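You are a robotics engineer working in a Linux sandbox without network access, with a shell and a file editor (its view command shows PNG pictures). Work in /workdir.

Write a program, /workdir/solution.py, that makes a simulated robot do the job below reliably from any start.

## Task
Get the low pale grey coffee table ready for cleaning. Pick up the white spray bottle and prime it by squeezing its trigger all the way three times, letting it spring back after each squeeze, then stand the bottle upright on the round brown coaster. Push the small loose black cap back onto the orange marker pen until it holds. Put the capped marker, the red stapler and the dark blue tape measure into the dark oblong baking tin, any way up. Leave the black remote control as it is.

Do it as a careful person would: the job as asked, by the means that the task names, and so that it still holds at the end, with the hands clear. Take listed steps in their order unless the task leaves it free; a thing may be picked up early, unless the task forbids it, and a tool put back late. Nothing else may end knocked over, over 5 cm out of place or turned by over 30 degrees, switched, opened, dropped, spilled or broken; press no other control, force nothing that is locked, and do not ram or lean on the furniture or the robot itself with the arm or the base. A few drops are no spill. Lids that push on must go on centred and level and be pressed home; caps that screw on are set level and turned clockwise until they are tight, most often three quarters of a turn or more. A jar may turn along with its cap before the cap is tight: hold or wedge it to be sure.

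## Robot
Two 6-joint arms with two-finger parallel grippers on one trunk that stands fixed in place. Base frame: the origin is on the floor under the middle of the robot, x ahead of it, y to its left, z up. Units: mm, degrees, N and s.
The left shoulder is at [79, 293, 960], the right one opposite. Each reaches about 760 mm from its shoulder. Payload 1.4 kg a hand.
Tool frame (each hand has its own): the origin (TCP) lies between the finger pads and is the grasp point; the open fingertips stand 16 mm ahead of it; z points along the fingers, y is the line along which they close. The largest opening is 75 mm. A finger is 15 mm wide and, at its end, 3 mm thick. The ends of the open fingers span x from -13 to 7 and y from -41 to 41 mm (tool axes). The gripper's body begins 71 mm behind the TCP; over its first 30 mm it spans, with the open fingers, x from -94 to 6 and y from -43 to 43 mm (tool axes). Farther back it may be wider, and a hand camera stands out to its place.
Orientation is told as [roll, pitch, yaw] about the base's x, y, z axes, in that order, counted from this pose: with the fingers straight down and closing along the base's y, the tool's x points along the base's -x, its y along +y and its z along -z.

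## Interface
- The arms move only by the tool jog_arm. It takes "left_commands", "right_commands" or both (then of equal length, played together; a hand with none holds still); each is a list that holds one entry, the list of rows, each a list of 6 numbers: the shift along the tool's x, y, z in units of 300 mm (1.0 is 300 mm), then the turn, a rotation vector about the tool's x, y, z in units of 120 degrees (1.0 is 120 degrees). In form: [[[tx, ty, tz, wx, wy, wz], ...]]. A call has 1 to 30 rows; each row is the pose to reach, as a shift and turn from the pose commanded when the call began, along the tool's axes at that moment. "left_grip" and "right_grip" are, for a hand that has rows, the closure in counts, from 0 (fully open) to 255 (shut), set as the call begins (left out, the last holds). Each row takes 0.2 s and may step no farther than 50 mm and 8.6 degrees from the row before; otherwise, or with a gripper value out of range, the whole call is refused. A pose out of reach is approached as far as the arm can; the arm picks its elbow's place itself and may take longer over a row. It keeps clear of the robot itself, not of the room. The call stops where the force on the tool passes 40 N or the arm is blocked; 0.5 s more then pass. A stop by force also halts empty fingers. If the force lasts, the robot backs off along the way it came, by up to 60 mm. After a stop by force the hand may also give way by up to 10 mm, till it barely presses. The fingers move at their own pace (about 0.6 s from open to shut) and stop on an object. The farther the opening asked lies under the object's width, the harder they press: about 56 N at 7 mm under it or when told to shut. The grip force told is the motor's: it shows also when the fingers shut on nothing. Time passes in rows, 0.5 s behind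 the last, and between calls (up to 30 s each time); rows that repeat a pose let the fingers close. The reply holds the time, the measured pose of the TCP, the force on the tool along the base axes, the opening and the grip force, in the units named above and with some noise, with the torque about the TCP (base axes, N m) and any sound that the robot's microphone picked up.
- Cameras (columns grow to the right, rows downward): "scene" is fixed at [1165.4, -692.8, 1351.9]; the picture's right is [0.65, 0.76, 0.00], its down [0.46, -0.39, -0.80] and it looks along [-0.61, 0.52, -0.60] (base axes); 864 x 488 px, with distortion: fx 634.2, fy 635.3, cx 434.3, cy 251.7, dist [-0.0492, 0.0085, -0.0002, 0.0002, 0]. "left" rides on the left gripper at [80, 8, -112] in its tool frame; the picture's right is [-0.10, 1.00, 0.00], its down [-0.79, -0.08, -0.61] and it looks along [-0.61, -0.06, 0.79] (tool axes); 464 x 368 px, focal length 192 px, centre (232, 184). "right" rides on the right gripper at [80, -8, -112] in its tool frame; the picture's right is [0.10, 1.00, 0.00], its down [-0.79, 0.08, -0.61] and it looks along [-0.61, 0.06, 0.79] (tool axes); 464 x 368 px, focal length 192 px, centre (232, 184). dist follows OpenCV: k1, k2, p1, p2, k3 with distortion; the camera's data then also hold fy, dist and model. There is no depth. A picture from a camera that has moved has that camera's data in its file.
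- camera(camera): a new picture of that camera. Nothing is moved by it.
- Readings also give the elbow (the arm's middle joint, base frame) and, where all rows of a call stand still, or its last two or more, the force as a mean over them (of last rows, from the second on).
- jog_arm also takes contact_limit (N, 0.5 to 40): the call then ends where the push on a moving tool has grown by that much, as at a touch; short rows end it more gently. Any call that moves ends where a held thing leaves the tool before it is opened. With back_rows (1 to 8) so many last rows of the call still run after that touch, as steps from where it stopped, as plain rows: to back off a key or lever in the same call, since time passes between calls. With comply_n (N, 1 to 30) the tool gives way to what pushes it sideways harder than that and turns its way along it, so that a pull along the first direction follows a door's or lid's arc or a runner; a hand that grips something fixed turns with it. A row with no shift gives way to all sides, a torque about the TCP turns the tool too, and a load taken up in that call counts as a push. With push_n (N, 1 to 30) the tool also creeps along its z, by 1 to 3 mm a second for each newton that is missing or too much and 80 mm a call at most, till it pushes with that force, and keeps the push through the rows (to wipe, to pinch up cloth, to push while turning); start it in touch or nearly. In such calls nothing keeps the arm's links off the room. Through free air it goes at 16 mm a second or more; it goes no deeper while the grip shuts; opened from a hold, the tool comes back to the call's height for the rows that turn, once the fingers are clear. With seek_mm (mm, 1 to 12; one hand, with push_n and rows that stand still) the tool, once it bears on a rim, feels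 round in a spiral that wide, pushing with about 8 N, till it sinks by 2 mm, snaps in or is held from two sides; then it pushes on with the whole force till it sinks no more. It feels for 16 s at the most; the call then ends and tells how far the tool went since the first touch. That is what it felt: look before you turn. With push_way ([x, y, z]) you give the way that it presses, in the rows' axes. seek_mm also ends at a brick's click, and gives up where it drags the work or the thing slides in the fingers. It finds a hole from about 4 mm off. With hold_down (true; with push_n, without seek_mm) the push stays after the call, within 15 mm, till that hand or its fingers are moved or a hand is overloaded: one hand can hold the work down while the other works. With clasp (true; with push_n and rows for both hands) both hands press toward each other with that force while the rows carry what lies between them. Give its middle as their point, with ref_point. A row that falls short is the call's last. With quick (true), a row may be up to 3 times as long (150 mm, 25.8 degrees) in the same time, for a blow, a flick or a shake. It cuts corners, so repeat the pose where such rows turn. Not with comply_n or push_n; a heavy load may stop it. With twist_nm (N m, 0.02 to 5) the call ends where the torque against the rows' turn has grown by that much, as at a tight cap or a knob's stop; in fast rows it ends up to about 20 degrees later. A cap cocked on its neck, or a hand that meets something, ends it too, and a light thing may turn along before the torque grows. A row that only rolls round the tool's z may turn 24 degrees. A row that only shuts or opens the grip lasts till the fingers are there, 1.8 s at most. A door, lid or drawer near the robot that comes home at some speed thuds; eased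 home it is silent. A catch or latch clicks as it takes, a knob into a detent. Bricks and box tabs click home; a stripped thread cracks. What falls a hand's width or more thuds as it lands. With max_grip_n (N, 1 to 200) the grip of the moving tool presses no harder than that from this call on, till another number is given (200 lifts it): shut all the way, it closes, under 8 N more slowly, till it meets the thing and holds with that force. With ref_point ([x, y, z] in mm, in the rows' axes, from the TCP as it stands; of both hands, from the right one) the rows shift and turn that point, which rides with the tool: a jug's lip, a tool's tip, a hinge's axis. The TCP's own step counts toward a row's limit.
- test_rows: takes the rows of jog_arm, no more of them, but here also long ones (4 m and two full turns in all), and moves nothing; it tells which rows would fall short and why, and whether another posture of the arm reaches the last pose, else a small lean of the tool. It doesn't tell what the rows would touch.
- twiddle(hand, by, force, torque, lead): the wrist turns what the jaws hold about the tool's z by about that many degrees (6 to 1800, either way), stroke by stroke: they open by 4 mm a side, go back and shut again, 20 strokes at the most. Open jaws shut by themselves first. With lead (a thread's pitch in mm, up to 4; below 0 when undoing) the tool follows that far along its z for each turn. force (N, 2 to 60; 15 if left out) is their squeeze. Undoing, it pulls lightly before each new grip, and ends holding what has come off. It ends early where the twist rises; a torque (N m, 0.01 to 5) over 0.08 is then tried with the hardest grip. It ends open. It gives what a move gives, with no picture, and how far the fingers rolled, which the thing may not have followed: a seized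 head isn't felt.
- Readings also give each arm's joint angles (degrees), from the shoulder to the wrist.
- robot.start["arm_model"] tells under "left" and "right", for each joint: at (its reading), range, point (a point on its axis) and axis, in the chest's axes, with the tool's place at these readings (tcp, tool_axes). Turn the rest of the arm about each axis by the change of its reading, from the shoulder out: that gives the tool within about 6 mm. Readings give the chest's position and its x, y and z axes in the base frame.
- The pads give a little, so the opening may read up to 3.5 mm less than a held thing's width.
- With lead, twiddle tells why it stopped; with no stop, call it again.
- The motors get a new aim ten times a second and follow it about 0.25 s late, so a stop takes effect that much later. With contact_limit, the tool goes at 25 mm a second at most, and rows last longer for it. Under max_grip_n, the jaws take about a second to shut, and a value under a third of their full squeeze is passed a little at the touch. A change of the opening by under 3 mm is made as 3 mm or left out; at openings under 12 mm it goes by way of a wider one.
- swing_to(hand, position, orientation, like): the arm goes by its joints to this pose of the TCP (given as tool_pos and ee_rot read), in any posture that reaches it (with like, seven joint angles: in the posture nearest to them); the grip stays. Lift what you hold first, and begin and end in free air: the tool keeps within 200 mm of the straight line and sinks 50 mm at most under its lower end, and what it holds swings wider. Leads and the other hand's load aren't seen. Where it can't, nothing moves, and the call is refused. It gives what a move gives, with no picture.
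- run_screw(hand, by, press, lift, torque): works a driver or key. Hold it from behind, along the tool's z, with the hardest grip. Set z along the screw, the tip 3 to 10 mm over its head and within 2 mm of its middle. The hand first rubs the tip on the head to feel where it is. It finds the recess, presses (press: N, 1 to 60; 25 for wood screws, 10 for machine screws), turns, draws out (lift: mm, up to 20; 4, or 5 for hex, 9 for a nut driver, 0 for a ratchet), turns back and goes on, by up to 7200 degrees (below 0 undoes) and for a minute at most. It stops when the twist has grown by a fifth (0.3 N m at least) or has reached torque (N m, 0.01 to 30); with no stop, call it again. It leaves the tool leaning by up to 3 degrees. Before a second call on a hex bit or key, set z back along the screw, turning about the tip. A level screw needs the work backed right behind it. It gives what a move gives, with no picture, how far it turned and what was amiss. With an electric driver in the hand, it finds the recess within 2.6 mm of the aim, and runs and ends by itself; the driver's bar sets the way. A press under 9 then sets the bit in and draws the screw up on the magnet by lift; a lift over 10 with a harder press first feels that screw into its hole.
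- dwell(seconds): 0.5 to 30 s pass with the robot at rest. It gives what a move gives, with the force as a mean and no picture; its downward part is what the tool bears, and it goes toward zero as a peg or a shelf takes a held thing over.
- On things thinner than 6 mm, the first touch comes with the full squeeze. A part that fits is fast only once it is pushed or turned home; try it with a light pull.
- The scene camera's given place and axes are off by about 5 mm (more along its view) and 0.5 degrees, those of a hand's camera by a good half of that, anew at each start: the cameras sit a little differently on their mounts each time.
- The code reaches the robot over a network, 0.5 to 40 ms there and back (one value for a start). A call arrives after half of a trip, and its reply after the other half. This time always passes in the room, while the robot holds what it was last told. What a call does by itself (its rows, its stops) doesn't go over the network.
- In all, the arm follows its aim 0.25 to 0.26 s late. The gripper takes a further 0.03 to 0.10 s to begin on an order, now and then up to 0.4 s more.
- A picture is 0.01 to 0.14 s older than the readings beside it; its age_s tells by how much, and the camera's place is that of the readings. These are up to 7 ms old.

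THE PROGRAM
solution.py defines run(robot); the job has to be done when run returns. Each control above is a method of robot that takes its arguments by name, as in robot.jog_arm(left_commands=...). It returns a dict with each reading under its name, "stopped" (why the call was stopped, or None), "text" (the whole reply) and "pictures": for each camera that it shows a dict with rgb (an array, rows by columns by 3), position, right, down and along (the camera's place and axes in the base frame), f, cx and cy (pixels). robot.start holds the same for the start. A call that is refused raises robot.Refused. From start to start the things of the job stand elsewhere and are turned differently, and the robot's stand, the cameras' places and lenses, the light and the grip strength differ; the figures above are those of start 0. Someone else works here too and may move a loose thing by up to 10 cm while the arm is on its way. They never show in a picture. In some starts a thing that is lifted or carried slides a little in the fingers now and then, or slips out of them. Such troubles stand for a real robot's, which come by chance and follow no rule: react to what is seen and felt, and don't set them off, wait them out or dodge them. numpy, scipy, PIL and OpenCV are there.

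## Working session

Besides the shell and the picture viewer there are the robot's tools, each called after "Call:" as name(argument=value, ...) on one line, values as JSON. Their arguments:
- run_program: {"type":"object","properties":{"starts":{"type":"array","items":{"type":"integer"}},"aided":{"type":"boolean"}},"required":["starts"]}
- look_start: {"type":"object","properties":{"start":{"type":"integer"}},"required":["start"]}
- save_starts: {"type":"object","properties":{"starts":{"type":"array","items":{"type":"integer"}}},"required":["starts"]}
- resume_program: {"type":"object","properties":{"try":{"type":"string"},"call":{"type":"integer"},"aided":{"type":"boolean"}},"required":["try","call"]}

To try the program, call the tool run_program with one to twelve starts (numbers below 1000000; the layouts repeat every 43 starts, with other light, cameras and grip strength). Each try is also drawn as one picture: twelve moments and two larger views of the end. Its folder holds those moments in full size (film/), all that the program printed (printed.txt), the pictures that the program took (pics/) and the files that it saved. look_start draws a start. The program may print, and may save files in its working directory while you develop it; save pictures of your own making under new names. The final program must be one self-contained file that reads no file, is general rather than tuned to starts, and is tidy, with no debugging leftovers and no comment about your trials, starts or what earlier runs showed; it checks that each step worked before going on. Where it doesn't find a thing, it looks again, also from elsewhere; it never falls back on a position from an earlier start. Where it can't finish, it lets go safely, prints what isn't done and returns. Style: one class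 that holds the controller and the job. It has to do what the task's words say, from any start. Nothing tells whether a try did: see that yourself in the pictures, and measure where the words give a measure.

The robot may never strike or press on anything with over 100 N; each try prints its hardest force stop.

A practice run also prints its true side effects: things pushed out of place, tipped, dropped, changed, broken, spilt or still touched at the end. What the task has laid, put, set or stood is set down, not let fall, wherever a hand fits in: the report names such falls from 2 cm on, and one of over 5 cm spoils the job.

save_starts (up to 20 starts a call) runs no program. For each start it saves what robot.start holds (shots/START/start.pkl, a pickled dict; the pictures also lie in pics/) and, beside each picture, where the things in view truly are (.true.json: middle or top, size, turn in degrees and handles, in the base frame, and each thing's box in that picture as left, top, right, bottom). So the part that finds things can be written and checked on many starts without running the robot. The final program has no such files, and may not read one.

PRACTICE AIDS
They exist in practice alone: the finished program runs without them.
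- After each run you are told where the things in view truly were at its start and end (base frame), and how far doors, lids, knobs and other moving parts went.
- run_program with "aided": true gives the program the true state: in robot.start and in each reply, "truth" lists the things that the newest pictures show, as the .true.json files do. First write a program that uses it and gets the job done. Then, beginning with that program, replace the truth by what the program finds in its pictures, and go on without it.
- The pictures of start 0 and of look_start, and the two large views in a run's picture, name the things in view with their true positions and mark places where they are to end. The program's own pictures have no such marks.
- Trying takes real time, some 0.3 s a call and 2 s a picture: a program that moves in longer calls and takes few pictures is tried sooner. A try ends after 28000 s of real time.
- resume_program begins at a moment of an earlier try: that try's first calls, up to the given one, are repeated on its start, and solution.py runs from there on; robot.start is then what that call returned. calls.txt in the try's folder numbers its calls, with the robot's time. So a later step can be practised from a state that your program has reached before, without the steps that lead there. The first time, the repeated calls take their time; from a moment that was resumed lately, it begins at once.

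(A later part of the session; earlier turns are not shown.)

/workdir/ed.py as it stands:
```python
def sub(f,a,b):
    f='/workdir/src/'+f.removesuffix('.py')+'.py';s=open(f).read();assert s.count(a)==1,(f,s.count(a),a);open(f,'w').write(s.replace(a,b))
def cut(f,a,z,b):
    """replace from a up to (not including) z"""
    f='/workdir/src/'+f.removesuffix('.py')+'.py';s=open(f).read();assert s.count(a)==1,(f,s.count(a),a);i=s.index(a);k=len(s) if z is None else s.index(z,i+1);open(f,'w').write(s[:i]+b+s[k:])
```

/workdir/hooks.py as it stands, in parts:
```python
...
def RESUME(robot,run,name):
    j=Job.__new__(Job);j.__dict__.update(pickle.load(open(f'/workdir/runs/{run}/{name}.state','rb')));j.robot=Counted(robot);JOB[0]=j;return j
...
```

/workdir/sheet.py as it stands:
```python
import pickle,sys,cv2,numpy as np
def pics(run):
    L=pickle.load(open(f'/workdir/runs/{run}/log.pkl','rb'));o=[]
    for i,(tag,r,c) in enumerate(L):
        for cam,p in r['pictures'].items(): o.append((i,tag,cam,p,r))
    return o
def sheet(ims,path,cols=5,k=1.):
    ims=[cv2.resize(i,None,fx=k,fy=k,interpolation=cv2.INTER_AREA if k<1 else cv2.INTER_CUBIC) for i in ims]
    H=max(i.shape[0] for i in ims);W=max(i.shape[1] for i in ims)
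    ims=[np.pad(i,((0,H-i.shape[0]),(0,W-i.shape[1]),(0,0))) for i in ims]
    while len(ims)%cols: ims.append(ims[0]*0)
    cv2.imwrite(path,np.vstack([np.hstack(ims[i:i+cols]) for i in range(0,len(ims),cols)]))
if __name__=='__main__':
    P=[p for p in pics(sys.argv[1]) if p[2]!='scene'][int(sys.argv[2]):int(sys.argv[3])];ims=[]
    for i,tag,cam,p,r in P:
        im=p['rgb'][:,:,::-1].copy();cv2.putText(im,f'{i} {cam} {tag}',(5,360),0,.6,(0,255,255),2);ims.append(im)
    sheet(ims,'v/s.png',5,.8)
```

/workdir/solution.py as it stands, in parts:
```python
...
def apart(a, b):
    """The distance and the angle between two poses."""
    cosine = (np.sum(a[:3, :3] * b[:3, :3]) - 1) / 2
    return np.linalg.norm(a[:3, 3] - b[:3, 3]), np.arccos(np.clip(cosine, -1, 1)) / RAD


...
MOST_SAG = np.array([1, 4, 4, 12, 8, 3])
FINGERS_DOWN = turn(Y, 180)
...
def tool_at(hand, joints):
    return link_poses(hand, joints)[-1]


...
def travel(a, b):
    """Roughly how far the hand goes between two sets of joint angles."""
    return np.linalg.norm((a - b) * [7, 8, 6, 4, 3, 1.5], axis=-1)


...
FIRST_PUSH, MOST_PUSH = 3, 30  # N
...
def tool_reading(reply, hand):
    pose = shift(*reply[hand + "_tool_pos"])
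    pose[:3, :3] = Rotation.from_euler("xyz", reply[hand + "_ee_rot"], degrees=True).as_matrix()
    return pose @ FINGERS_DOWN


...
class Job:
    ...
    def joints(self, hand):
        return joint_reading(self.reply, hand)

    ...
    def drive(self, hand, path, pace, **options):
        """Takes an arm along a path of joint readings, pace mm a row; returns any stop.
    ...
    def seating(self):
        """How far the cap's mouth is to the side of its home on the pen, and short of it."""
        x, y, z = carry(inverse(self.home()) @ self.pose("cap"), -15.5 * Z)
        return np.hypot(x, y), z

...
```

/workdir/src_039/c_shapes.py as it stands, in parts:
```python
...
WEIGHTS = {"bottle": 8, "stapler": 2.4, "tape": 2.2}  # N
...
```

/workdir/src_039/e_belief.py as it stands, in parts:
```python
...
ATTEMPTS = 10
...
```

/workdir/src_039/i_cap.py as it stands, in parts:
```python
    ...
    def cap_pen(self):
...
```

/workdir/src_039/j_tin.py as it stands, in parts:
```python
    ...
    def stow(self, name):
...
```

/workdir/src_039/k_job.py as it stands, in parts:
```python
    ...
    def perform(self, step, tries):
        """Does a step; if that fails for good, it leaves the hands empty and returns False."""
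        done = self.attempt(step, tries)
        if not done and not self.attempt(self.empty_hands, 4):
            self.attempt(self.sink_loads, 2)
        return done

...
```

View /workdir/v/o.jpg

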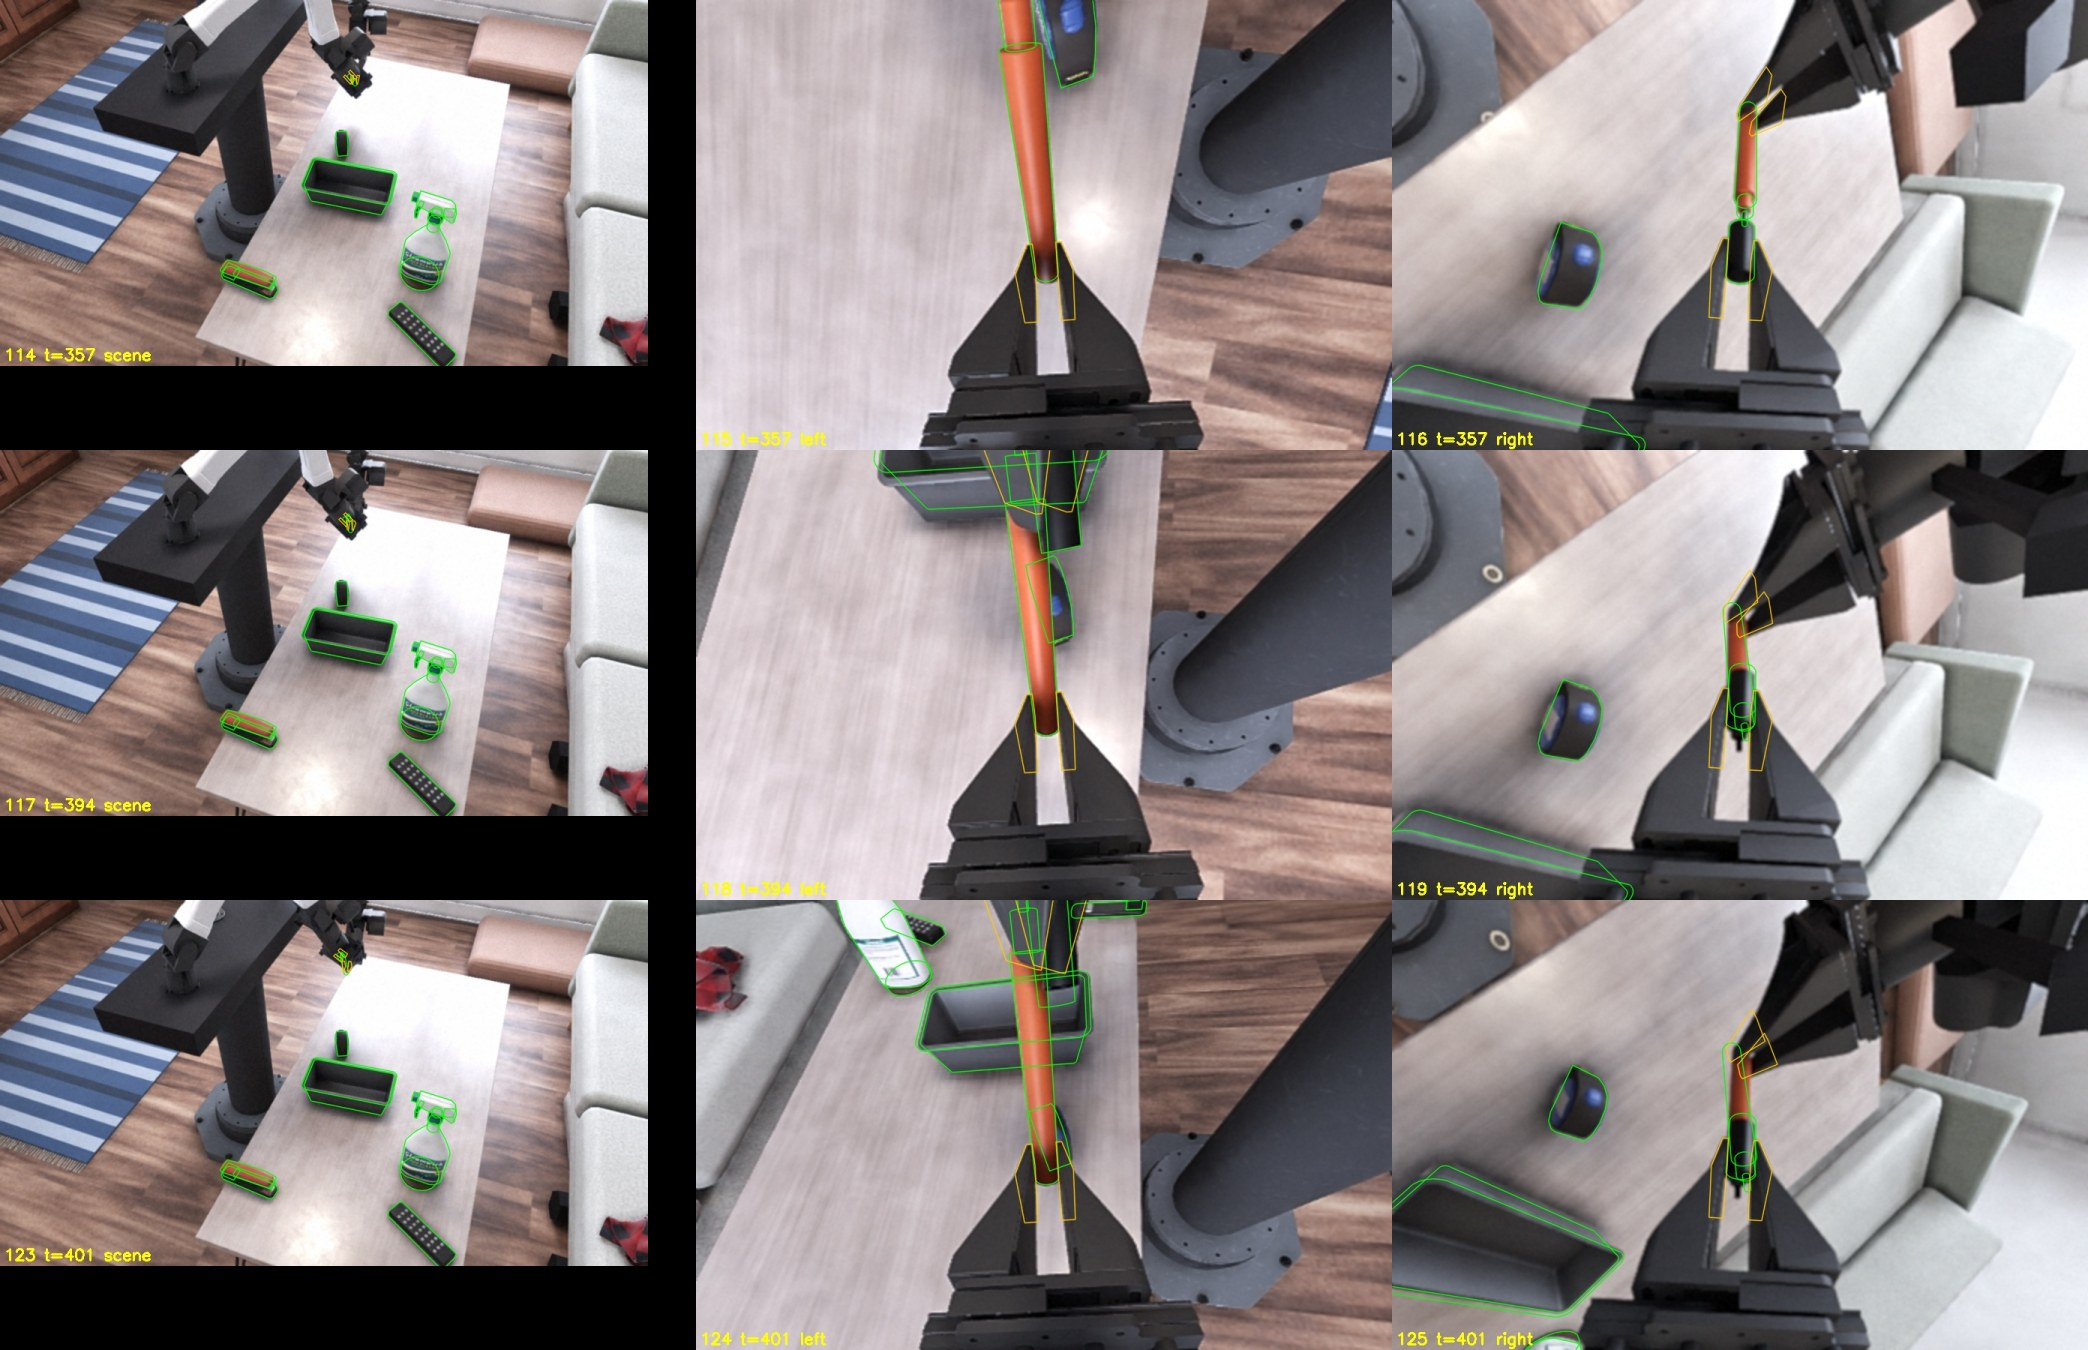

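```bash
cd /workdir; python - <<'E'
from ed import sub
sub('f_motion','''        for hand, poses in commands.items():
            arm = self.arms[hand]
            arm.command = tool_reading(self.reply, hand) if stopped else poses[-1]
            arm.adrift = arm.adrift or bool(stopped)
''','''        for hand, arm in self.arms.items():
            if stopped:  # A stop voids the commanded poses of both arms.
                arm.command, arm.adrift = tool_reading(self.reply, hand), True
            elif hand in commands:
                arm.command = commands[hand][-1]
''')
sub('f_motion','''        arm.sag = np.clip(arm.sag + 0.65 * (path[-1] - self.joints(hand)), -MOST_SAG, MOST_SAG)
''','''        arm.sag = np.clip(arm.sag + 0.65 * (path[-1] - self.joints(hand)), -MOST_SAG, MOST_SAG)
        arm.adrift = arm.adrift or travel(path[-1], self.joints(hand)) > 70
''')
sub('f_motion','''        arm = self.arms[hand]
        rotation = Rotation.from_matrix((arm.command @ FINGERS_DOWN)[:3, :3])
''','''        arm, reading = self.arms[hand], tool_reading(self.reply, hand)
        if apart(arm.command, reading)[0] > 35:
            arm.command, arm.sag = reading, np.zeros(6)
        rotation = Rotation.from_matrix((arm.command @ FINGERS_DOWN)[:3, :3])
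''')
sub('i_cap','''        while (entered and push < MOST_PUSH and "snap" not in self.heard
               and self.seating()[0] < 9 + push / 10):
''','''        while entered and push < MOST_PUSH and "snap" not in self.heard:
            aside, away = self.seating()
            if aside > 9 + push / 10 or away < -7 - push / 2:
                break  # The cap has slipped past the pen's nose.
''')
E
grep -n "def anchor" -A22 src/f_motion*; cat hooks.py | head -60; cat dev.py | head -40; cat build.py
python - <<'E'
import json,glob,numpy as np,sys
sys.path.insert(0,'/workdir')
w=np.array([7,8,6,4,3,1.5]); 
import collections
c=collections.defaultdict(list); off=collections.defaultdict(list)
import solution as S
for f in glob.glob('/workdir/runs/03[689]*/drive.txt'):
    if '39_start69' in f: continue
    for l in open(f):
        h,held,p0,p1,aim,j,way,y,t=json.loads(l)
        c[held].append(np.linalg.norm((np.array(j)-p1)*w))
        off[held].append(S.apart(S.tool_at(h,np.array(aim)),S.tool_at(h,np.array(j)))[0])
for k in c: print(k,len(c[k]),np.percentile(c[k],[50,95,99,100]).round(), np.percentile(off[k],[50,95,99,100]).round())
E
```

```text
218:    def anchor(self, hand):
219-        """Makes the robot's commanded pose, vague after a stop, the one on record."""
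220-        arm, reading = self.arms[hand], tool_reading(self.reply, hand)
221-        if apart(arm.command, reading)[0] > 35:
222-            arm.command, arm.sag = reading, np.zeros(6)
223-        rotation = Rotation.from_matrix((arm.command @ FINGERS_DOWN)[:3, :3])
224-        angles = rotation.as_euler("xyz", degrees=True)
225-        try:
226-            self.note(self.robot.swing_to(
227-                hand=hand, position=arm.command[:3, 3].tolist(), orientation=angles.tolist(),
228-                like=list(self.reply[hand + "_joint angles"])))
229-            arm.adrift = False
230-        except self.robot.Refused as refusal:
231-            LOG('anchor refused', refusal)  #DEV
232-            arm.adrift = True
233-
234-    def park(self, hand):
235-        if travel(self.joints(hand), parked(hand)) > 60:
236-            self.move(hand, parked(hand))
237-
238-    def outlying(self, places):
239-        """How far places (x, y) are outside the field where things may be laid."""
240-        return np.maximum((places @ self.field[:, :2].T + self.field[:, 2]).max(axis=1), 0)
import pickle,json,os,sys,time,traceback,copy
_log=[];_n=[0];JOB=[None];_state=[None]
def LOG(*a):
    j=JOB[0]
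    with open('log.txt','a') as f: print('%6.1f'%(j.reply['t'] if j else 0),*a,file=f)
def SAVE(n,o):
    pickle.dump([(r,{k:(v.astype(np.uint8) if k=='rgb' else v) for k,v in vars(w).items() if k in('camera',)},w.raw) for r,w in o] if n=='shots' else o,open(n+'.pkl','wb'))
def STATE(j): return copy.deepcopy({k:v for k,v in vars(j).items() if k not in('robot',)}|{'reply':{k:v for k,v in j.reply.items() if k!='pictures'}})
def SHOW(j,view,tag=''):
    _n[0]+=1;os.makedirs('ov',exist_ok=True);cv2.imwrite('ov/%03d.jpg'%_n[0],overlay(j,view,'%d t=%.0f %s %s'%(_n[0],j.reply['t'],view.camera,tag)));LOG('PIC',_n[0],view.camera)
    pickle.dump((_state[0],view.camera,{**view.raw,'rgb':cv2.imencode('.png',view.raw['rgb'])[1]}),open('ov/%03d.pkl'%_n[0],'wb'))
    tr={t['name']:t for t in view.truth or []}
    if tr and any(t.holder for t in j.things.values()): LOG('truth',{m:(tr[m]['centre'],tr[m].get('yaw'),tr[m].get('tilt')) for n,m in NAMES.items() if m in tr and n in j.things and j.things[n].holder})
class Counted:
    def __init__(s,r): s.r=r;s.n=0;s.start=r.start;s.Refused=r.Refused
    def __getattr__(s,k):
        def f(**a):
            s.n+=1;r=getattr(s.r,k)(**a)
            for l in r['text'].split('\n'):
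                if any(w in l for w in('sound','click','thud','microphone','heard')): LOG('SOUND',l)
            return r
        return f
def CHECK(j,name):
    pickle.dump(STATE(j),open(name+'.state','wb'));LOG('CHECKPOINT',name,'call',j.robot.n)
def RESUME(robot,run,name):
    j=Job.__new__(Job);j.__dict__.update(pickle.load(open(f'/workdir/runs/{run}/{name}.state','rb')));j.robot=Counted(robot);JOB[0]=j;return j
def install():
    np.set_printoptions(precision=2,suppress=True,linewidth=200,legacy='1.25')
    init=Job.__init__;study=Job.study
    def init2(s,robot): init(s,Counted(robot));JOB[0]=s
    Job.__init__=init2
    def study2(s,view,*a,**k): _state[0]=STATE(s);return study(s,view,*a,**k)
    Job.study=study2
    def picture(s,camera):
        r=s.robot.camera(camera=camera);v=make_view(camera,r['pictures'][camera]);v.raw=r['pictures'][camera];v.truth=r.get('truth');return v
    Job.picture=picture
import sys,pickle,json,os,glob,time
VERBOSE=[0]
def LOG(*a):
    if VERBOSE[0]: print(*a)
def SHOW(*a): pass
def SAVE(*a): pass
def source(): return ''.join(open(f).read() for f in sorted(glob.glob('/workdir/src/*.py')))
open(f'/tmp/all{os.getpid()}.py','w').write(source());exec(compile(source(),f'/tmp/all{os.getpid()}.py','exec'))
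np.set_printoptions(precision=2,suppress=True,linewidth=170,legacy='1.25')
exec(open('/workdir/devtools.py').read())
import sys,glob,re
src=''.join(open(f).read() for f in sorted(glob.glob('/workdir/src/*.py')))
if len(sys.argv)>1 and sys.argv[1]=='final':
    out=''.join(l for l in src.splitlines(True) if '#DEV' not in l).rstrip()+'\n'
else:
    out=src+'\n\n'+open('/workdir/devtools.py').read()+open('/workdir/hooks.py').read()+'install()\n'+(open(sys.argv[1]).read() if len(sys.argv)>1 else '')
open('/workdir/solution.py','w').write(out);compile(out,'solution.py','exec');print(len(out.splitlines()),'lines')
None 2276 [ 3.  8. 12. 18.] [ 5. 10. 12. 18.]
bottle 209 [ 4.  8. 11. 12.] [ 72.  99. 111. 117.]
pen 169 [ 3.  9. 11. 16.] [ 8. 13. 16. 19.]
cap 349 [ 3.  6. 10. 25.] [ 6. 12. 14. 15.]
marker 182 [ 4. 10. 13. 17.] [ 6. 12. 12. 15.]
stapler 178 [ 4. 13. 15. 22.] [ 9. 27. 36. 39.]
tape 142 [ 4. 15. 32. 34.] [ 7. 20. 23. 23.]
```

```bash
cd /workdir; grep -n "^WEIGHTS" src/*; python - <<'E'
from ed import sub
sub('f_motion','''        if apart(arm.command, reading)[0] > 35:
''','''        if apart(arm.command, reading)[0] > 35 + 15 * WEIGHTS.get(arm.held, 0):
''')
E
cat > /tmp/res69.py <<'E'
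def run(robot):
    j=RESUME(robot,'039_start69','faced')
    j.reply=robot.start
    def rest():
        hand,other=j.things['pen'].holder,j.things['cap'].holder
        j.cap_pen()
    for title,step in (('cap',j.cap_pen),('marker',lambda:j.stow('marker'))):
        print(title,j.perform(step,ATTEMPTS))
    print(j.troubles)
E
(OMP_NUM_THREADS=1 timeout 400 python t_job.py 1 3,7 2>&1 | tail -5); grep -n "import" src/a_* | head -20
```

```text
src/c_shapes.py:116:WEIGHTS = {"bottle": 8, "stapler": 2.4, "tape": 2.2}  # N
Traceback (most recent call last):
  File "/workdir/t_job.py", line 25, in <module>
    os.chdir('/tmp');seed=int(sys.argv[1]);ns=list(map(int,sys.argv[2:])) or range(30)
                                              ~~~~^^^^^^^^^^^^^^^^^^^^^^^
ValueError: invalid literal for int() with base 10: '3,7'
9:import functools
10:import heapq
11:import itertools
12:from collections import namedtuple
13:from types import SimpleNamespace
15:import cv2
16:import numpy as np
17:from scipy.ndimage import maximum_filter, minimum_filter
18:from scipy.spatial import ConvexHull
19:from scipy.spatial.transform import Rotation
```

```bash
cd /workdir; (OMP_NUM_THREADS=1 timeout 300 python t_job.py 1 3 7 2>&1 | tail -3) & (OMP_NUM_THREADS=1 timeout 300 python t_job.py 2 10 12 2>&1 | tail -3); wait; python build.py final; awk 'length>100' solution.py | wc -l; grep -n -E "LOG|SHOW|SAVE|CHECK\(|json|traceback|open\(" solution.py
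```

```text
10  84s botR penR capL marL staR tapL   
12  76s botL penR capL marR staR tapL   
 3 110s botL capL capL penL capR marR staL staR tapR   
 7  80s botL penR capL marL staR tapL   
2381 lines
0
```

Call:
run_program(starts=[69,112])

```text
start 69: the program ran to its end; ended at 1538 s after 1610 calls; force stops 0; side effects: none; picture: runs/040_start69/film.png
truly, at the start (base frame, mm): spray bottle middle [668.0, -209.0, 587.0], turned 1.0 degrees; spray bottle trigger middle [631.0, -210.0, 677.0], turned to -0.0 degrees (shut 0.0, open 20.0); coaster middle [658.0, -325.0, 455.0], turned 164.0 degrees; marker pen middle [437.0, -338.0, 459.0], turned 107.0 degrees; loaf tin middle [409.0, -138.0, 487.0], turned 5.0 degrees; stapler middle [266.0, -496.0, 468.0], turned 175.0 degrees; tape measure middle [327.0, 41.0, 485.0], turned 115.0 degrees; marker cap middle [320.0, -287.0, 467.0], turned 0.0 degrees; stapler arm middle [265.0, -496.0, 493.0], turned to -0.0 degrees (shut 0.0, open 9.0); coffee table middle [505.0, -37.0, 225.0], turned 0.0 degrees
truly, at the end (base frame, mm): spray bottle middle [660.0, -321.0, 593.0], turned -2.0 degrees; spray bottle trigger middle [623.0, -319.0, 683.0], turned to -0.0 degrees (shut 0.0, open 20.0); coaster middle [658.0, -325.0, 455.0], turned 164.0 degrees; loaf tin middle [409.0, -141.0, 487.0], turned 6.0 degrees; stapler middle [441.0, -149.0, 472.0], turned -174.0 degrees; tape measure middle [363.0, 51.0, 468.0], turned 179.0 degrees
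truly, parts that move: spray bottle trigger turns from 0 (shut) to 20 (open) degrees: -0 at the start, -0 to 20 on the way, -0 at the end; stapler arm turns from 0 (shut) to 9 (open) degrees: -0 at the start, -0 to -0 on the way, -0 at the end
Mishaps: the tape slipped from the fingers; no good way to hold the tape
Not done: put the tape measure in the tin

start 112: the program ran to its end; ended at 475 s after 415 calls; force stops 0; side effects: none; picture: runs/040_start112/film.png
truly, at the start (base frame, mm): spray bottle middle [668.0, -209.0, 587.0], turned 1.0 degrees; spray bottle trigger middle [631.0, -210.0, 677.0], turned to -0.0 degrees (shut 0.0, open 20.0); coaster middle [658.0, -325.0, 455.0], turned 164.0 degrees; marker pen middle [437.0, -338.0, 459.0], turned 107.0 degrees; loaf tin middle [409.0, -138.0, 487.0], turned 5.0 degrees; stapler middle [266.0, -496.0, 468.0], turned 175.0 degrees; tape measure middle [327.0, 41.0, 485.0], turned 115.0 degrees; marker cap middle [320.0, -287.0, 467.0], turned 0.0 degrees; stapler arm middle [265.0, -496.0, 493.0], turned to -0.0 degrees (shut 0.0, open 9.0); coffee table middle [505.0, -37.0, 225.0], turned 0.0 degrees
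truly, at the end (base frame, mm): spray bottle middle [661.0, -323.0, 593.0], turned 5.0 degrees; spray bottle trigger middle [625.0, -326.0, 683.0], turned to -0.0 degrees (shut 0.0, open 20.0); coaster middle [658.0, -325.0, 455.0], turned 164.0 degrees; marker pen middle [448.0, -117.0, 463.0], turned -84.0 degrees; loaf tin middle [409.0, -138.0, 487.0], turned 5.0 degrees; tape measure middle [332.0, -144.0, 489.0], turned 93.0 degrees
truly, parts that move: spray bottle trigger turns from 0 (shut) to 20 (open) degrees: -0 at the start, -0 to 20 on the way, -0 at the end; stapler arm turns from 0 (shut) to 9 (open) degrees: -0 at the start, -0 to -0 on the way, -0 at the end
The job is done.
```

```bash
cd /workdir; cat src/cc_grips*; cat src/j_tin*; sed -n 60,135p src/c_shapes.py
```

```text
# A grip has a tool's pose in a thing's axes, as it holds and as it comes in. If
# it comes in askew, the closing fingers turn the thing. One that isn't firm only
# serves to bring a thing nearer. For each way that a thing rests, PADS tells
# where the pads go (x, y, height), the hand's headings, the width and a cost.

Grip = namedtuple("Grip", "pose entry width opening cost firm")
ALONG, ROUND = (0, 180), range(0, 360, 15)
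PADS = {
    ("bottle", 0): [((x, 0, 254 - x / 7), ALONG, 25, abs(x) / 30) for x in (-14, 0, 14)]
    + [((2, 0, z), ROUND, 29.5, 1.5) for z in (187, 194)],
    ("stapler", 0): [((x, 0, 44 - x / 7), ALONG, 35.5, abs(x) / 40) for x in (-25, 0, 25)],
    ("tape", 0): [((x, 0, z), ALONG, 31, abs(x) / 25 + (z - 44) / 15)
                  for x, z in ((0, 44), (-14, 44), (14, 44), (0, 55))],
    ("pen", 0): [((x, 0, 7), ALONG, 13.6, abs(x) / 100) for x in (-46, -35, -22, -10, 20)],
    ("marker", 0): [((x, 0, 7), ALONG, 13.6, abs(x) / 100) for x in (-40, -20, 0, 20)],
    ("cap", 0): [((0, 0, 25), ROUND, 14, 0), ((0, 0, 29), ROUND, 14, 1.5)],
    ("cap", 1): [((0, 0, 7), ALONG, 14, 0)],
}
# A stapler on its side is taken at the hinge, where the fingers can't work it.
for _rest, _side in ((1, -1), (2, 1)):
    PADS["bottle", _rest] = [((2, 190 * _side, 29), (90, 270), 29.5, 0)]
    PADS["stapler", _rest] = [((57, 22 * _side, 20), ALONG, 44, 0)]
    PADS["tape", _rest] = [((0, 33.6 * _side, height), ALONG, 66.5, 0) for height in (20, 28)]
YAWS = turn(Z, range(0, 360, 10))
TILTS = (-30, -20, -10, 0, 10, 20, 30, 39, 46, 52, 57, 62, 68, 76, 85)
# The ways to come in: how far askew, how far leaning to a side, the spare
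# opening, and how far the fingers stay short. The crooked ones are for long reaches.
ENTRIES = [(0, 0, 28, 0), (0, 0, 18, 0), (0, 0, 11, 0), (0, 0, 24, 9)]
CROOKED = {"bottle": [(18, 0, 36, 0)],
           "stapler": [(15, 0, 33, 0), (30, 0, 40, 0), (42, 0, 40, 6), (0, 26, 40, 6),
                       (0, 38, 40, 6), (14, 32, 40, 6), (28, 26, 40, 6)],
           "tape": [(15, 0, 33, 0), (30, 0, 44, 6), (0, 26, 40, 6), (0, 38, 40, 6)],
           "pen": [(20, 0, 38, 0), (40, 0, 50, 0), (58, 0, 61, 0)],
           "marker": [(20, 0, 38, 0)],
           "cap": [(0, 0, 24, 12.5)]}


def lowest(shape):
    return min(part.points[:, 2].min() for part in shape)


def hand_shape(pose, opening):
    return placed(pose, ARM[6] + fingers(opening))


@functools.cache
def grips(name, rest):
    """The grips on a thing that rests in a given way."""
    resting, found = RESTS[name][rest], []
    thing = placed(resting, SHAPES[name])
    entries = ENTRIES + sorted({
        entry for askew, lean, spare, short in CROOKED[name] if rest == 0
        for entry in itertools.product((askew, -askew), (lean, -lean), [spare], [short])})
    for (x, y, height), yaws, width, cost in PADS[name, rest]:
        for yaw, tilt, (askew, lean, spare, short) in itertools.product(yaws, TILTS, entries):
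            if short and height < 20:
                continue
            pose = aimed((x, y, TABLE + height + abs(lean) / 13), yaw, tilt)
            pose = spun(pose, lean, turn(Z, yaw)[:3, 0]) @ shift(z=-short)
            pose[2, 3] += max(0, TABLE + 1.5 - lowest(placed(pose, FINGER)))
            entry, opening = spun(pose, askew), min(width + spare, 75)
            hands = [hand_shape(entry @ shift(z=-back), opening) for back in (0, 25)]
            hands.append(hand_shape(pose, width + 8 + abs(lean) / 2))
            if (lowest(hands[0][:4]) > TABLE + 6 and lowest(hands[0]) > TABLE + 1
                    and all(gap(hand, thing, 2) > 1.5 for hand in hands)):
                awkward = ((tilt / 60) ** 2 + max(0, 28 - spare) / 14
                           + (abs(askew) + abs(lean)) / 10 + short / 4)
                found.append(Grip(inverse(resting) @ pose, inverse(resting) @ entry, width, opening,
                                  cost + awkward, not lean and abs(askew) < 25 and short < 10))
    return found


# The hand that works the trigger comes from either side, with its camera up.

PINCHES = [aimed((-13, 0, 208), yaw, tilt, 180) @ shift(z=-4)
           for yaw in (90, -90) for tilt in (75, 88)]
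SQUEEZED = 51  # the opening with the trigger home, at the most
PINCH_FORCE = 35  # N

# Where the things go in the tin (x, y, yaw), so that all three have room.

SLOTS = {"marker": (-24, -24, 0), "stapler": (-24, 13, 0), "tape": (78, 0, 90)}


@functools.cache
def berths(name, corner):
    """The costs and poses of a thing in the tin's axes: in its slot, for one
    mirror image of the slots, or with none, anywhere on or just over the floor."""
    x, y, yaw = SLOTS[name]
    if corner:
        places = [(abs(nudge) / 20, x * corner[0], (y + nudge) * corner[1], 2)
                  for nudge in (0, 7, -7)]
        turns = (yaw, yaw + 180), (0, 10, -10, 20, -20), (0, 7, -7)
    else:
        places = [(z / 8, x, y, z) for x, y, z in box(range(-80, 81, 20), (-22, 0, 22), (2, 17))]
        turns = (0, 90, 180, 270), (0, 20, -20), (0,)
    found = []
    for rest, yaw, lean, dip in itertools.product(RESTS[name], *turns):
        pose = turn(Z, yaw) @ turn(X, lean) @ turn(Y, dip) @ rest
        points = np.vstack([part.points for part in placed(pose, SHAPES[name])])
        low, high = points.min(axis=0), points.max(axis=0)
        pose = shift(*-(low + high)[:2] / 2, -low[2]) @ pose
        found += [(cost + abs(lean) / 15 + abs(dip) / 7, shift(*place) @ pose)
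                  for cost, *place in places]
    return tuple(map(np.array, zip(*found)))


    # The tin.

    def packer(self, name, corner):
        """A function that finds the cost and the pose of laying a thing in the tin."""
        (costs, poses), obstacles = berths(name, corner), self.obstacles(name, *SIDE)
        poses = self.pose("tin") @ poses
        free = np.array([gap(self.solids(name, pose), obstacles, 1) > 0 for pose in poses])
        costs, poses = costs[free], poses[free]
        return lambda hand, grip, most: self.lays(hand, grip, name, costs, poses, most, "tin")

    def packing_cost(self, name, corner):
        """What it costs to get a thing into its slot, if need be with a change of grip."""
        def purpose(*way):
            return packer(*way)[0]

        packer = self.packer(name, corner)
        ways = [(grip.cost + purpose(hand, grip, 0), hand, grip)
                for hand in SIDE for grip in grips(name, 0) if grip.opening == grip.width + 28]
        easiest = cheapest(ways, lambda *way: purpose(*way, 20) - purpose(*way, 0), 24, 3)[0]
        if name not in self.things or easiest == np.inf:
            return easiest
        holder = self.things[name].holder
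        direct = (purpose(holder, self.hold(holder), 20) if holder
                  else self.taker(name, 0, purpose)(self.pose(name), 0)[0])
        return np.clip(direct, easiest, easiest + 3)

    def choose_corner(self, name):
        """The mirror image of the slots that suits the hands; None if a thing can't go there."""
        names = [other for other in SLOTS if other not in self.packed]
        corners = list(itertools.product((1, -1), repeat=2))
        costs = np.array([[self.packing_cost(other, corner) for other in names]
                          for corner in corners])
        LOG('corners', np.round(costs,1).tolist())  #DEV
        best = np.minimum(costs, 30).sum(axis=1).argmin()
        return corners[best] if costs[best, names.index(name)] < np.inf else None

    def is_over_tin(self, name):
        x, y = (inverse(self.pose("tin")) @ self.pose(name))[:2, 3]
        return abs(x) < 112 and abs(y) < 54

    def stow(self, name):
        if name in self.packed:
            return
        if name == "marker" and "pen" in self.things:
            raise RuntimeError("the pen has no cap on")
        self.locate("tin")
        try:
            self.locate(name)
        except RuntimeError:
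            # What fell over the tin and shows nowhere else lies in it.
            if name not in self.things or not self.is_over_tin(name):
                raise
        if self.things[name].holder or not self.is_over_tin(name):
            corner = self.choose_corner(name)
            packer = self.packer(name, corner)
            hand = self.fetch(name, lambda *way: packer(*way)[0])
            cost, pose = self.packer(name, corner)(hand, self.hold(hand), 60)
            if cost == np.inf:
                raise RuntimeError("the tin is out of reach")
            self.lay(hand, inverse(self.pose("tin")) @ pose, "tin")
            self.look(hand)
        if not self.is_over_tin(name):
            raise RuntimeError(f"the {name} isn't in the tin")
        self.packed[name] = inverse(self.pose("tin")) @ self.pose(name)
        del self.things[name]

        a, b, bound = these[i], those[j], rough[i, j]
        for one, other in ((a, b), (b, a)):
            if bound < most:
                heights = (one.points @ other.planes[:, :3].T).min(axis=0) + other.planes[:, 3]
                bound = max(bound, heights.max())
        if -25 < bound < min(most, 14):
            bound = max(bound, parting(a, b))
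        most = min(most, bound)
    return most


TABLE = 452
SHAPES = {
    "tin": [solid("dark", ring(0, 104.6, 44.7, 6), ring(67.5, 119.1, 58.6, 12)),
            solid("dark", ring(67.5, 125, 65.2, 17.6), ring(69.5, 125, 65.2, 17.6))],
    "coaster": [solid("brown", ring(0, 48), ring(6, 48))],
    "bottle": [
        solid("teal", ring(208.7, 16.1, x=2), ring(226, 16.1, x=2)),
        solid("teal", ring(226, 10.3, x=2), ring(239, 10.3, x=2)),
        solid("teal", box((-55.5, -44.1), (-7.4, 7.4), (252.3, 266.9))),
        solid("teal", slab(6.4, (-37.7, 247), (-30.5, 245), (-44.1, 220.9), (-38.2, 220.9))),
        solid("teal", slab(6.4, (-44.1, 220.9), (-38.2, 220.9), (-41.4, 201.3), (-37.1, 201.3))),
        solid(None, slab(12.5, (-43, 249), (-43, 270), (24, 268), (34, 260), (38, 246),
                         (16, 238), (-10, 240))),
        solid(None, slab(12.5, (16, 238), (38, 246), (42, 232), (37, 226))),
        solid(None, ring(178, 13, x=2), ring(207, 13, x=2)),
        solid(None, ring(0, 54, 29, x=2), ring(100, 54, 29, x=2), ring(130, 41, 25, x=2),
              ring(178, 14, x=2))],
    "stapler": [
        solid("dark", ring(0, 74.3, 18.5, 11.9), ring(6.6, 74.3, 18.5, 11.9)),
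        solid("red", slab(15.7, (-70.6, 46.1), (-70.2, 51), (69.4, 27.2), (69.5, 36.4)),
              slab(17.8, (-39.4, 44.2), (-39.2, 52.8), (21.1, 35.8), (19.7, 46.2)),
              slab(11.1, (-66.1, 56.4), (-30, 59), (10, 55.3), (45.4, 47.4), (65.1, 39.2))),
        solid(None, box((36, 66), (-14, 14), (8, 28))),
        solid(None, slab(9, (-70, 32), (-70, 45), (36, 20), (36, 32)))],
    "pen": [solid("orange", ring(-61.9, 6.8), ring(41.6, 6.8)),
            solid("orange", ring(41.6, 4.85), ring(53.1, 4.85)),
            solid(None, ring(53.1, 1.8), ring(62, 1.5))],
    "tape": [solid("dark", slab(15, (-27.3, 0.6), (-35.7, 9.6), (-36.1, 32.3), (-31.1, 50.3),
                                (-18.1, 62.4), (0, 67.2), (16.6, 63.6), (28.3, 53),
                                (33.9, 30.6), (35.5, 1.3)))],
    "remote": [solid("dark", ring(1, 22.5, 85, 5), ring(17, 22.5, 85, 5))],
    "cap": [solid("dark", ring(-15.5, 7), ring(15.5, 7))],
}
MOUTH = 43.5  # where the cap's mouth sits on the pen
SHAPES["marker"] = [SHAPES["pen"][0], *placed(shift(z=MOUTH + 15.5), SHAPES["cap"])]
PEN_TIP = [solid("orange", ring(5, 6.8), ring(41.6, 6.8)), *SHAPES["pen"][1:],
           solid(None, ring(-61.9, 6.8), ring(5, 6.8))]
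TIN_WALLS = ([solid(None, side * box((-105, 105), (43, 45), (0,)),
                    side * box((-125, 125), (57.5, 65.2), (69.5,)))
              for side in ([1, 1, 1], [1, -1, 1])]
             + [solid(None, side * box((103, 105), (-45, 45), (0,)),
                      side * box((118, 125), (-65, 65), (69.5,)))
                for side in ([1, 1, 1], [-1, 1, 1])])
# The tin's foot fades into its shadow, so only the edge of its mouth is fitted.
EDGES = {"tin": [solid("dark", ring(69, 119, 59, 12), ring(69.5, 119, 59, 12))]}
WEIGHTS = {"bottle": 8, "stapler": 2.4, "tape": 2.2}  # N
SYMMETRY = {"tin": 180, "remote": 180, "coaster": 5}
ROUGHNESS = {"tin": 1.2, "tape": 1.0, "stapler": 0.8, "remote": 0.7, "pen": 0.25, "cap": 0.25,
             "marker": 0.25}

# The ways a thing can rest on the table, the usual one first.

UPRIGHT = shift(z=TABLE)
RESTS = {name: [UPRIGHT] for name in SHAPES}
RESTS["pen"] = RESTS["marker"] = [shift(z=TABLE + 6.8) @ turn(Y, 90)]
RESTS["cap"] = [shift(z=TABLE + 15.5), shift(z=TABLE + 7) @ turn(Y, 90)]
for _name, _half in (("bottle", 29), ("stapler", 18), ("tape", 16)):
    RESTS[_name] += [shift(z=TABLE + _half) @ turn(X, angle) for angle in (90, -90)]


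def main_part(name):
    return SHAPES[name][1 if name == "stapler" else 0]


def way_of_resting(name, pose):
```

View /workdir/runs/040_start69/film.png

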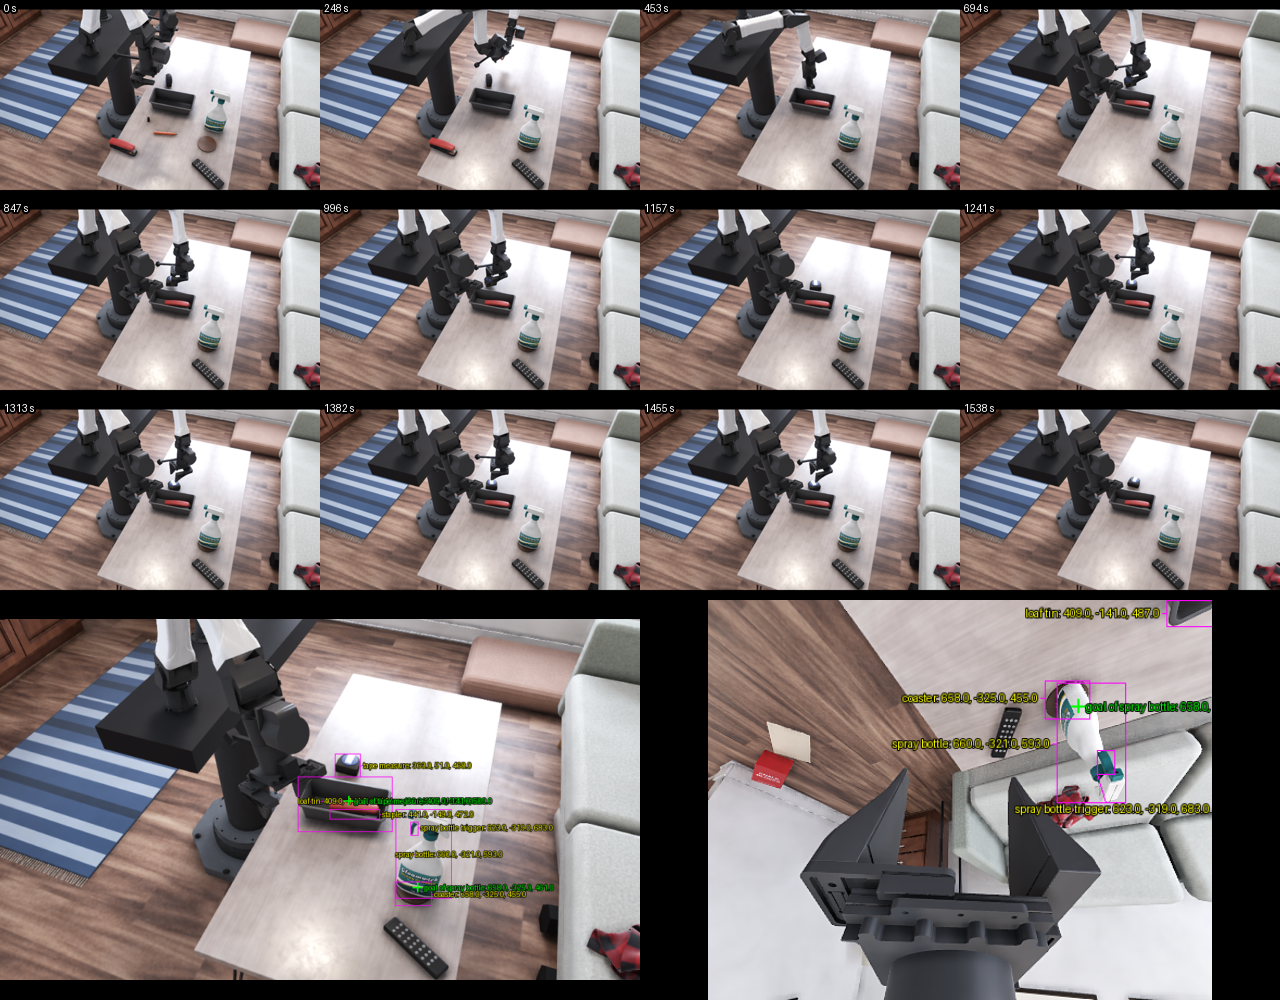

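```bash
cd /workdir; cat t_job.py; cat t_fall.py; cat off.py; grep -n "^RELEASE\|^DESCENTS\|^STAND_OFF\|^ATTEMPTS" -A1 src/*; grep -n "def cheapest" -A22 src/*
```

```text
from off import *
import sys,multiprocessing,io,contextlib
spy();G=Job.route.__closure__[0].cell_contents.__globals__
def one(a):
    n,seed=a;L=[];G['LOG']=globals()['LOG']=lambda *a:L.append(a);sys.modules['off'].LOG=G['LOG'];G['CHECK']=lambda *a:0;G['traceback']=__import__('traceback')
    j=world(n);r=np.random.default_rng(seed*100+n)
    j.error[j.slot['trunk']]=r.normal(0,[.3,.4,1.5,7,7,3])+[0,-1.2,0,0,0,-5]
    for h in SIDE: j.error[j.slot[h,'offset']]=r.normal(0,[1.8,.7,1,2.3,1.6,2.8]);j.arms[h].command=tool_at(h,parked(h));j.arms[h].adrift=False
    j.robot=d=Dry(j);d.w=50;j.reply=dict(j.reply,text='',stopped=None)
    j.look=lambda c:set(j.things);j.check_load=lambda h:0;j.sight_tip=lambda c:True;y0=j.pose('pen')[1,3];fl=n in(3,13);j.field=ConvexHull([*(j.pose(k)[:2,3] for k in j.things),*box((360 if fl else j.pose('pen')[0,3]-130,560),(max(y0-230,-310),310),(0,))[:,:2]]).equations;j.survey=lambda:0
    take,sg=j.take,j.set_grip
    def take2(name,hand,grip): d.w=grip.width;take(name,hand,grip);d.w=50
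    def sg2(hand,o,*a): sg(hand,o if o else d.w)
    j.take,j.set_grip=take2,sg2
    def ph(a,b): j.line(b,j.in_line(0,j.tool(b)));return True
    j.press_home=ph
    if PRE: PRE(j,r)
    t=time.time()
    with contextlib.redirect_stdout(io.StringIO()) as o: j.run()
    tk=' '.join(l[1][:3]+l[2][0].upper() for l in L if l[0]=='take');tr=list(dict.fromkeys(str(l[1])+'@'+'>'.join(f for f,_ in l[2][-4:]) for l in L if l[0]=='TROUBLE'))
    np_=[l for l in L if l[0]=='NOPATH'][:1]
    return f"{n:2d} {time.time()-t:3.0f}s {tk} {'' if 'is done' in o.getvalue() else o.getvalue().splitlines()[-1][:90]} {tr[:3] or ''} {np_ or ''}"
PRE=None
if __name__=='__main__':
    os.chdir('/tmp');seed=int(sys.argv[1]);ns=list(map(int,sys.argv[2:])) or range(30)
    with multiprocessing.Pool(2) as p:
        for s in p.imap(one,[(n,seed) for n in ns]): print(s,flush=True)
from off import *
def fallen(n,r):
    j=world(n)
    for _ in range(200):
        rest=r.integers(1,3);w=r.random();foot=j0(j,w)+r.normal(0,25,2)
        p=shift(*foot)@turn(Z,r.uniform(0,360))@RESTS['bottle'][rest]
        if gap(j.solids('bottle',p),j.obstacles('bottle','coaster','pen','cap',*SIDE))>0 and j.outlying(carry(p,[[0,0,130]])[:,:2])[0]<60: break
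    j.register('bottle',p,on_table('bottle',p,1,1));return j
def j0(j,w): return (1-w)*j.pose('bottle')[:2,3]+w*np.array([400,0])
if __name__=='__main__':
  print([(round(g.pose[2,3]),round(float(np.degrees(np.arcsin(-g.pose[2,2])))),round(g.pose[2,0]),round(g.opening)) for g in grips('bottle',1) if g.opening>57])
  r=np.random.default_rng(0);R=[]
  for n in list(range(30))*2:
    j=fallen(n,r);p=j.pose('bottle');c,h,g=j.best_take('bottle',lambda *w:j.raising(*w)[0]);c2=j.best_take('bottle',any_grip)[0]
    R.append(c<np.inf)
    if c==np.inf: print(n,carry(p,190*Z)[:2].round(),round(heading(p[:2,2])),'any',round(c2,1),end=' | ')
  print('\n',np.mean(R))
from dev import *
class Fake:
    Refused=KeyError
    def __init__(s,n): s.start=pickle.load(open(f'/workdir/shots/{n}/start.pkl','rb'))
def setjoints(j,hand,q):
    s=-SIDE[hand];j.reply=dict(j.reply);j.reply[hand+'_joint angles']=[s*q[0],q[1],0,q[2],q[3],s*q[4]+90,s*q[5]]
def world(n):
    j=Job(Fake(n));T=true_poses(n)
    for k,p in T.items(): j.register(k,settled(k,p),on_table(k,p,1,1))
    for h in SIDE: setjoints(j,h,parked(h))
    j.field=ConvexHull([p[:2,3] for p in T.values()]).equations
    return j
def load(run,n):
    st,cam,raw=pickle.load(open(glob.glob(f'/workdir/runs/{run}*')[0]+'/ov/%03d.pkl'%n,'rb'));raw['rgb']=cv2.imdecode(raw['rgb'],1)
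    j=Job.__new__(Job);j.__dict__.update(st);v=make_view(cam,raw);v.raw=raw;return j,v
def shots(run):
    d=glob.glob(f'/workdir/runs/{run}*')[0];S=[]
    for r,c,raw in pickle.load(open(d+'/shots.pkl','rb')):
        v=make_view(c['camera'],raw);v.raw=raw;S.append((r,v))
    n=int(d.split('start')[-1]);return n,Job(Fake(n)),S
from sheet import sheet
def rest_at(j,h,aim):
    a=j.arms[h];q=aim
    for _ in range(3):
        L=j.links(h,q);b=yielding(L,carry(L[6],carry(j.things[a.held].pose,80*Z*(a.held=='bottle'))),WEIGHTS.get(a.held,0)*Z) if a.held and a.way.any() else 0
        q=aim-friction(L)*a.way-b
    return q
class Halt(BaseException): pass
class Dry:
    """follows commands exactly; stops at a picture"""
    Refused=KeyError;n=0
    def __init__(s,j): s.j=j
    def test_rows(s,**k): return {'text':''}
    def camera(s,**k): raise Halt
    def dwell(s,**k): return s.j.reply
    def swing_to(s,**k): return s.j.reply
    def jog_arm(s,**k):
        j=s.j;old=j.reply
        for h in SIDE:
            if h+'_commands' in k:
                r=np.array(k[h+'_commands'][0][-1]);P=j.arms[h].command@from_twist(np.r_[r[3:]*120,r[:3]*300]);setjoints(j,h,rest_at(j,h,joints_for(h,P)))
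            if h+'_grip' in k: j.reply=dict(j.reply);j.reply[h+'_width']=max(75*(1-k[h+'_grip']/255),j.arms[h].width if j.arms[h].held else 0)
        new=dict(j.reply,stopped=None,text='');j.reply=old;return new
def dry(run,n):
    if isinstance(n,str): j=Job.__new__(Job);j.__dict__.update(pickle.load(open(glob.glob(f'/workdir/runs/{run}*')[0]+f'/{n}.state','rb')))
    else: j,v=load(run,n);j.study(v)
    j.robot=Dry(j);return j
def explain(j,hand,q):
    L=j.links(hand,q);arm=arm_shape(L,j.opening(hand))[1:]+placed(L[6],j.load(hand))
    o={'trunk':TRUNK,'arm':arm_shape(j.links(OTHER[hand]),j.opening(OTHER[hand]))}|{n:j.solids(n) for n,t in j.things.items() if t.holder!=hand}
    return {k:round(gap(arm,p)) for k,p in o.items() if gap(arm,p)<60},'low',round(lowest(arm)-TABLE),'leeway',round(j.leeway({hand:q}))
def spy():
    old=Job.route
    def route(s,hand,goal,m,level):
        r=old(s,hand,goal,m,level)
        if not r and m<15 and level: LOG('NOLEVEL')
        if not r and m<15 and not level: LOG("NOPATH",hand,s.joints(hand).round(),explain(s,hand,s.joints(hand)),goal.round(),explain(s,hand,goal))
        return r
    Job.route=route
src/e_belief.py:10:STAND_OFF, RELEASE = 75, 14
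src/e_belief.py-11-CARRY_HEIGHTS = 30, 45, 105
--
src/e_belief.py:13:DESCENTS = {None: (25, 12), "coaster": (25, 12), "tin": (85, 26)}
src/e_belief.py-14-CENTRED, ON_COASTER = 14, 28  # how far the bottle may be off the middle of the coaster
src/e_belief.py:15:ATTEMPTS = 10
src/e_belief.py-16-FIRST_PUSH, MOST_PUSH = 3, 30  # N
src/e_belief.py:38:def cheapest(options, judge, most, enough=12):
src/e_belief.py-39-    """The cheapest of the options (cost, details), once a judge has added to their costs.
src/e_belief.py-40-
src/e_belief.py-41-    The judge sees so many at the most, and none after enough of them passed.
src/e_belief.py-42-    With none to be judged they count as they are. The cost is infinite if none will do.
src/e_belief.py-43-    """
src/e_belief.py-44-    options = sorted(options, key=lambda option: option[0])
src/e_belief.py-45-    best = options[0] if options and not most else (np.inf, None, None)
src/e_belief.py-46-    for cost, *details in options[:most]:
src/e_belief.py-47-        if cost + 0.05 >= best[0] or not enough:
src/e_belief.py-48-            break
src/e_belief.py-49-        cost += judge(*details)
src/e_belief.py-50-        enough -= cost < np.inf
src/e_belief.py-51-        best = min(best, (cost, *details), key=lambda option: option[0])
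src/e_belief.py-52-    return best
src/e_belief.py-53-
src/e_belief.py-54-
src/e_belief.py-55-def any_grip(*_):
src/e_belief.py-56-    """The purpose that every hand and grip serves."""
src/e_belief.py-57-    return 0
src/e_belief.py-58-
src/e_belief.py-59-
src/e_belief.py-60-class Job:
```

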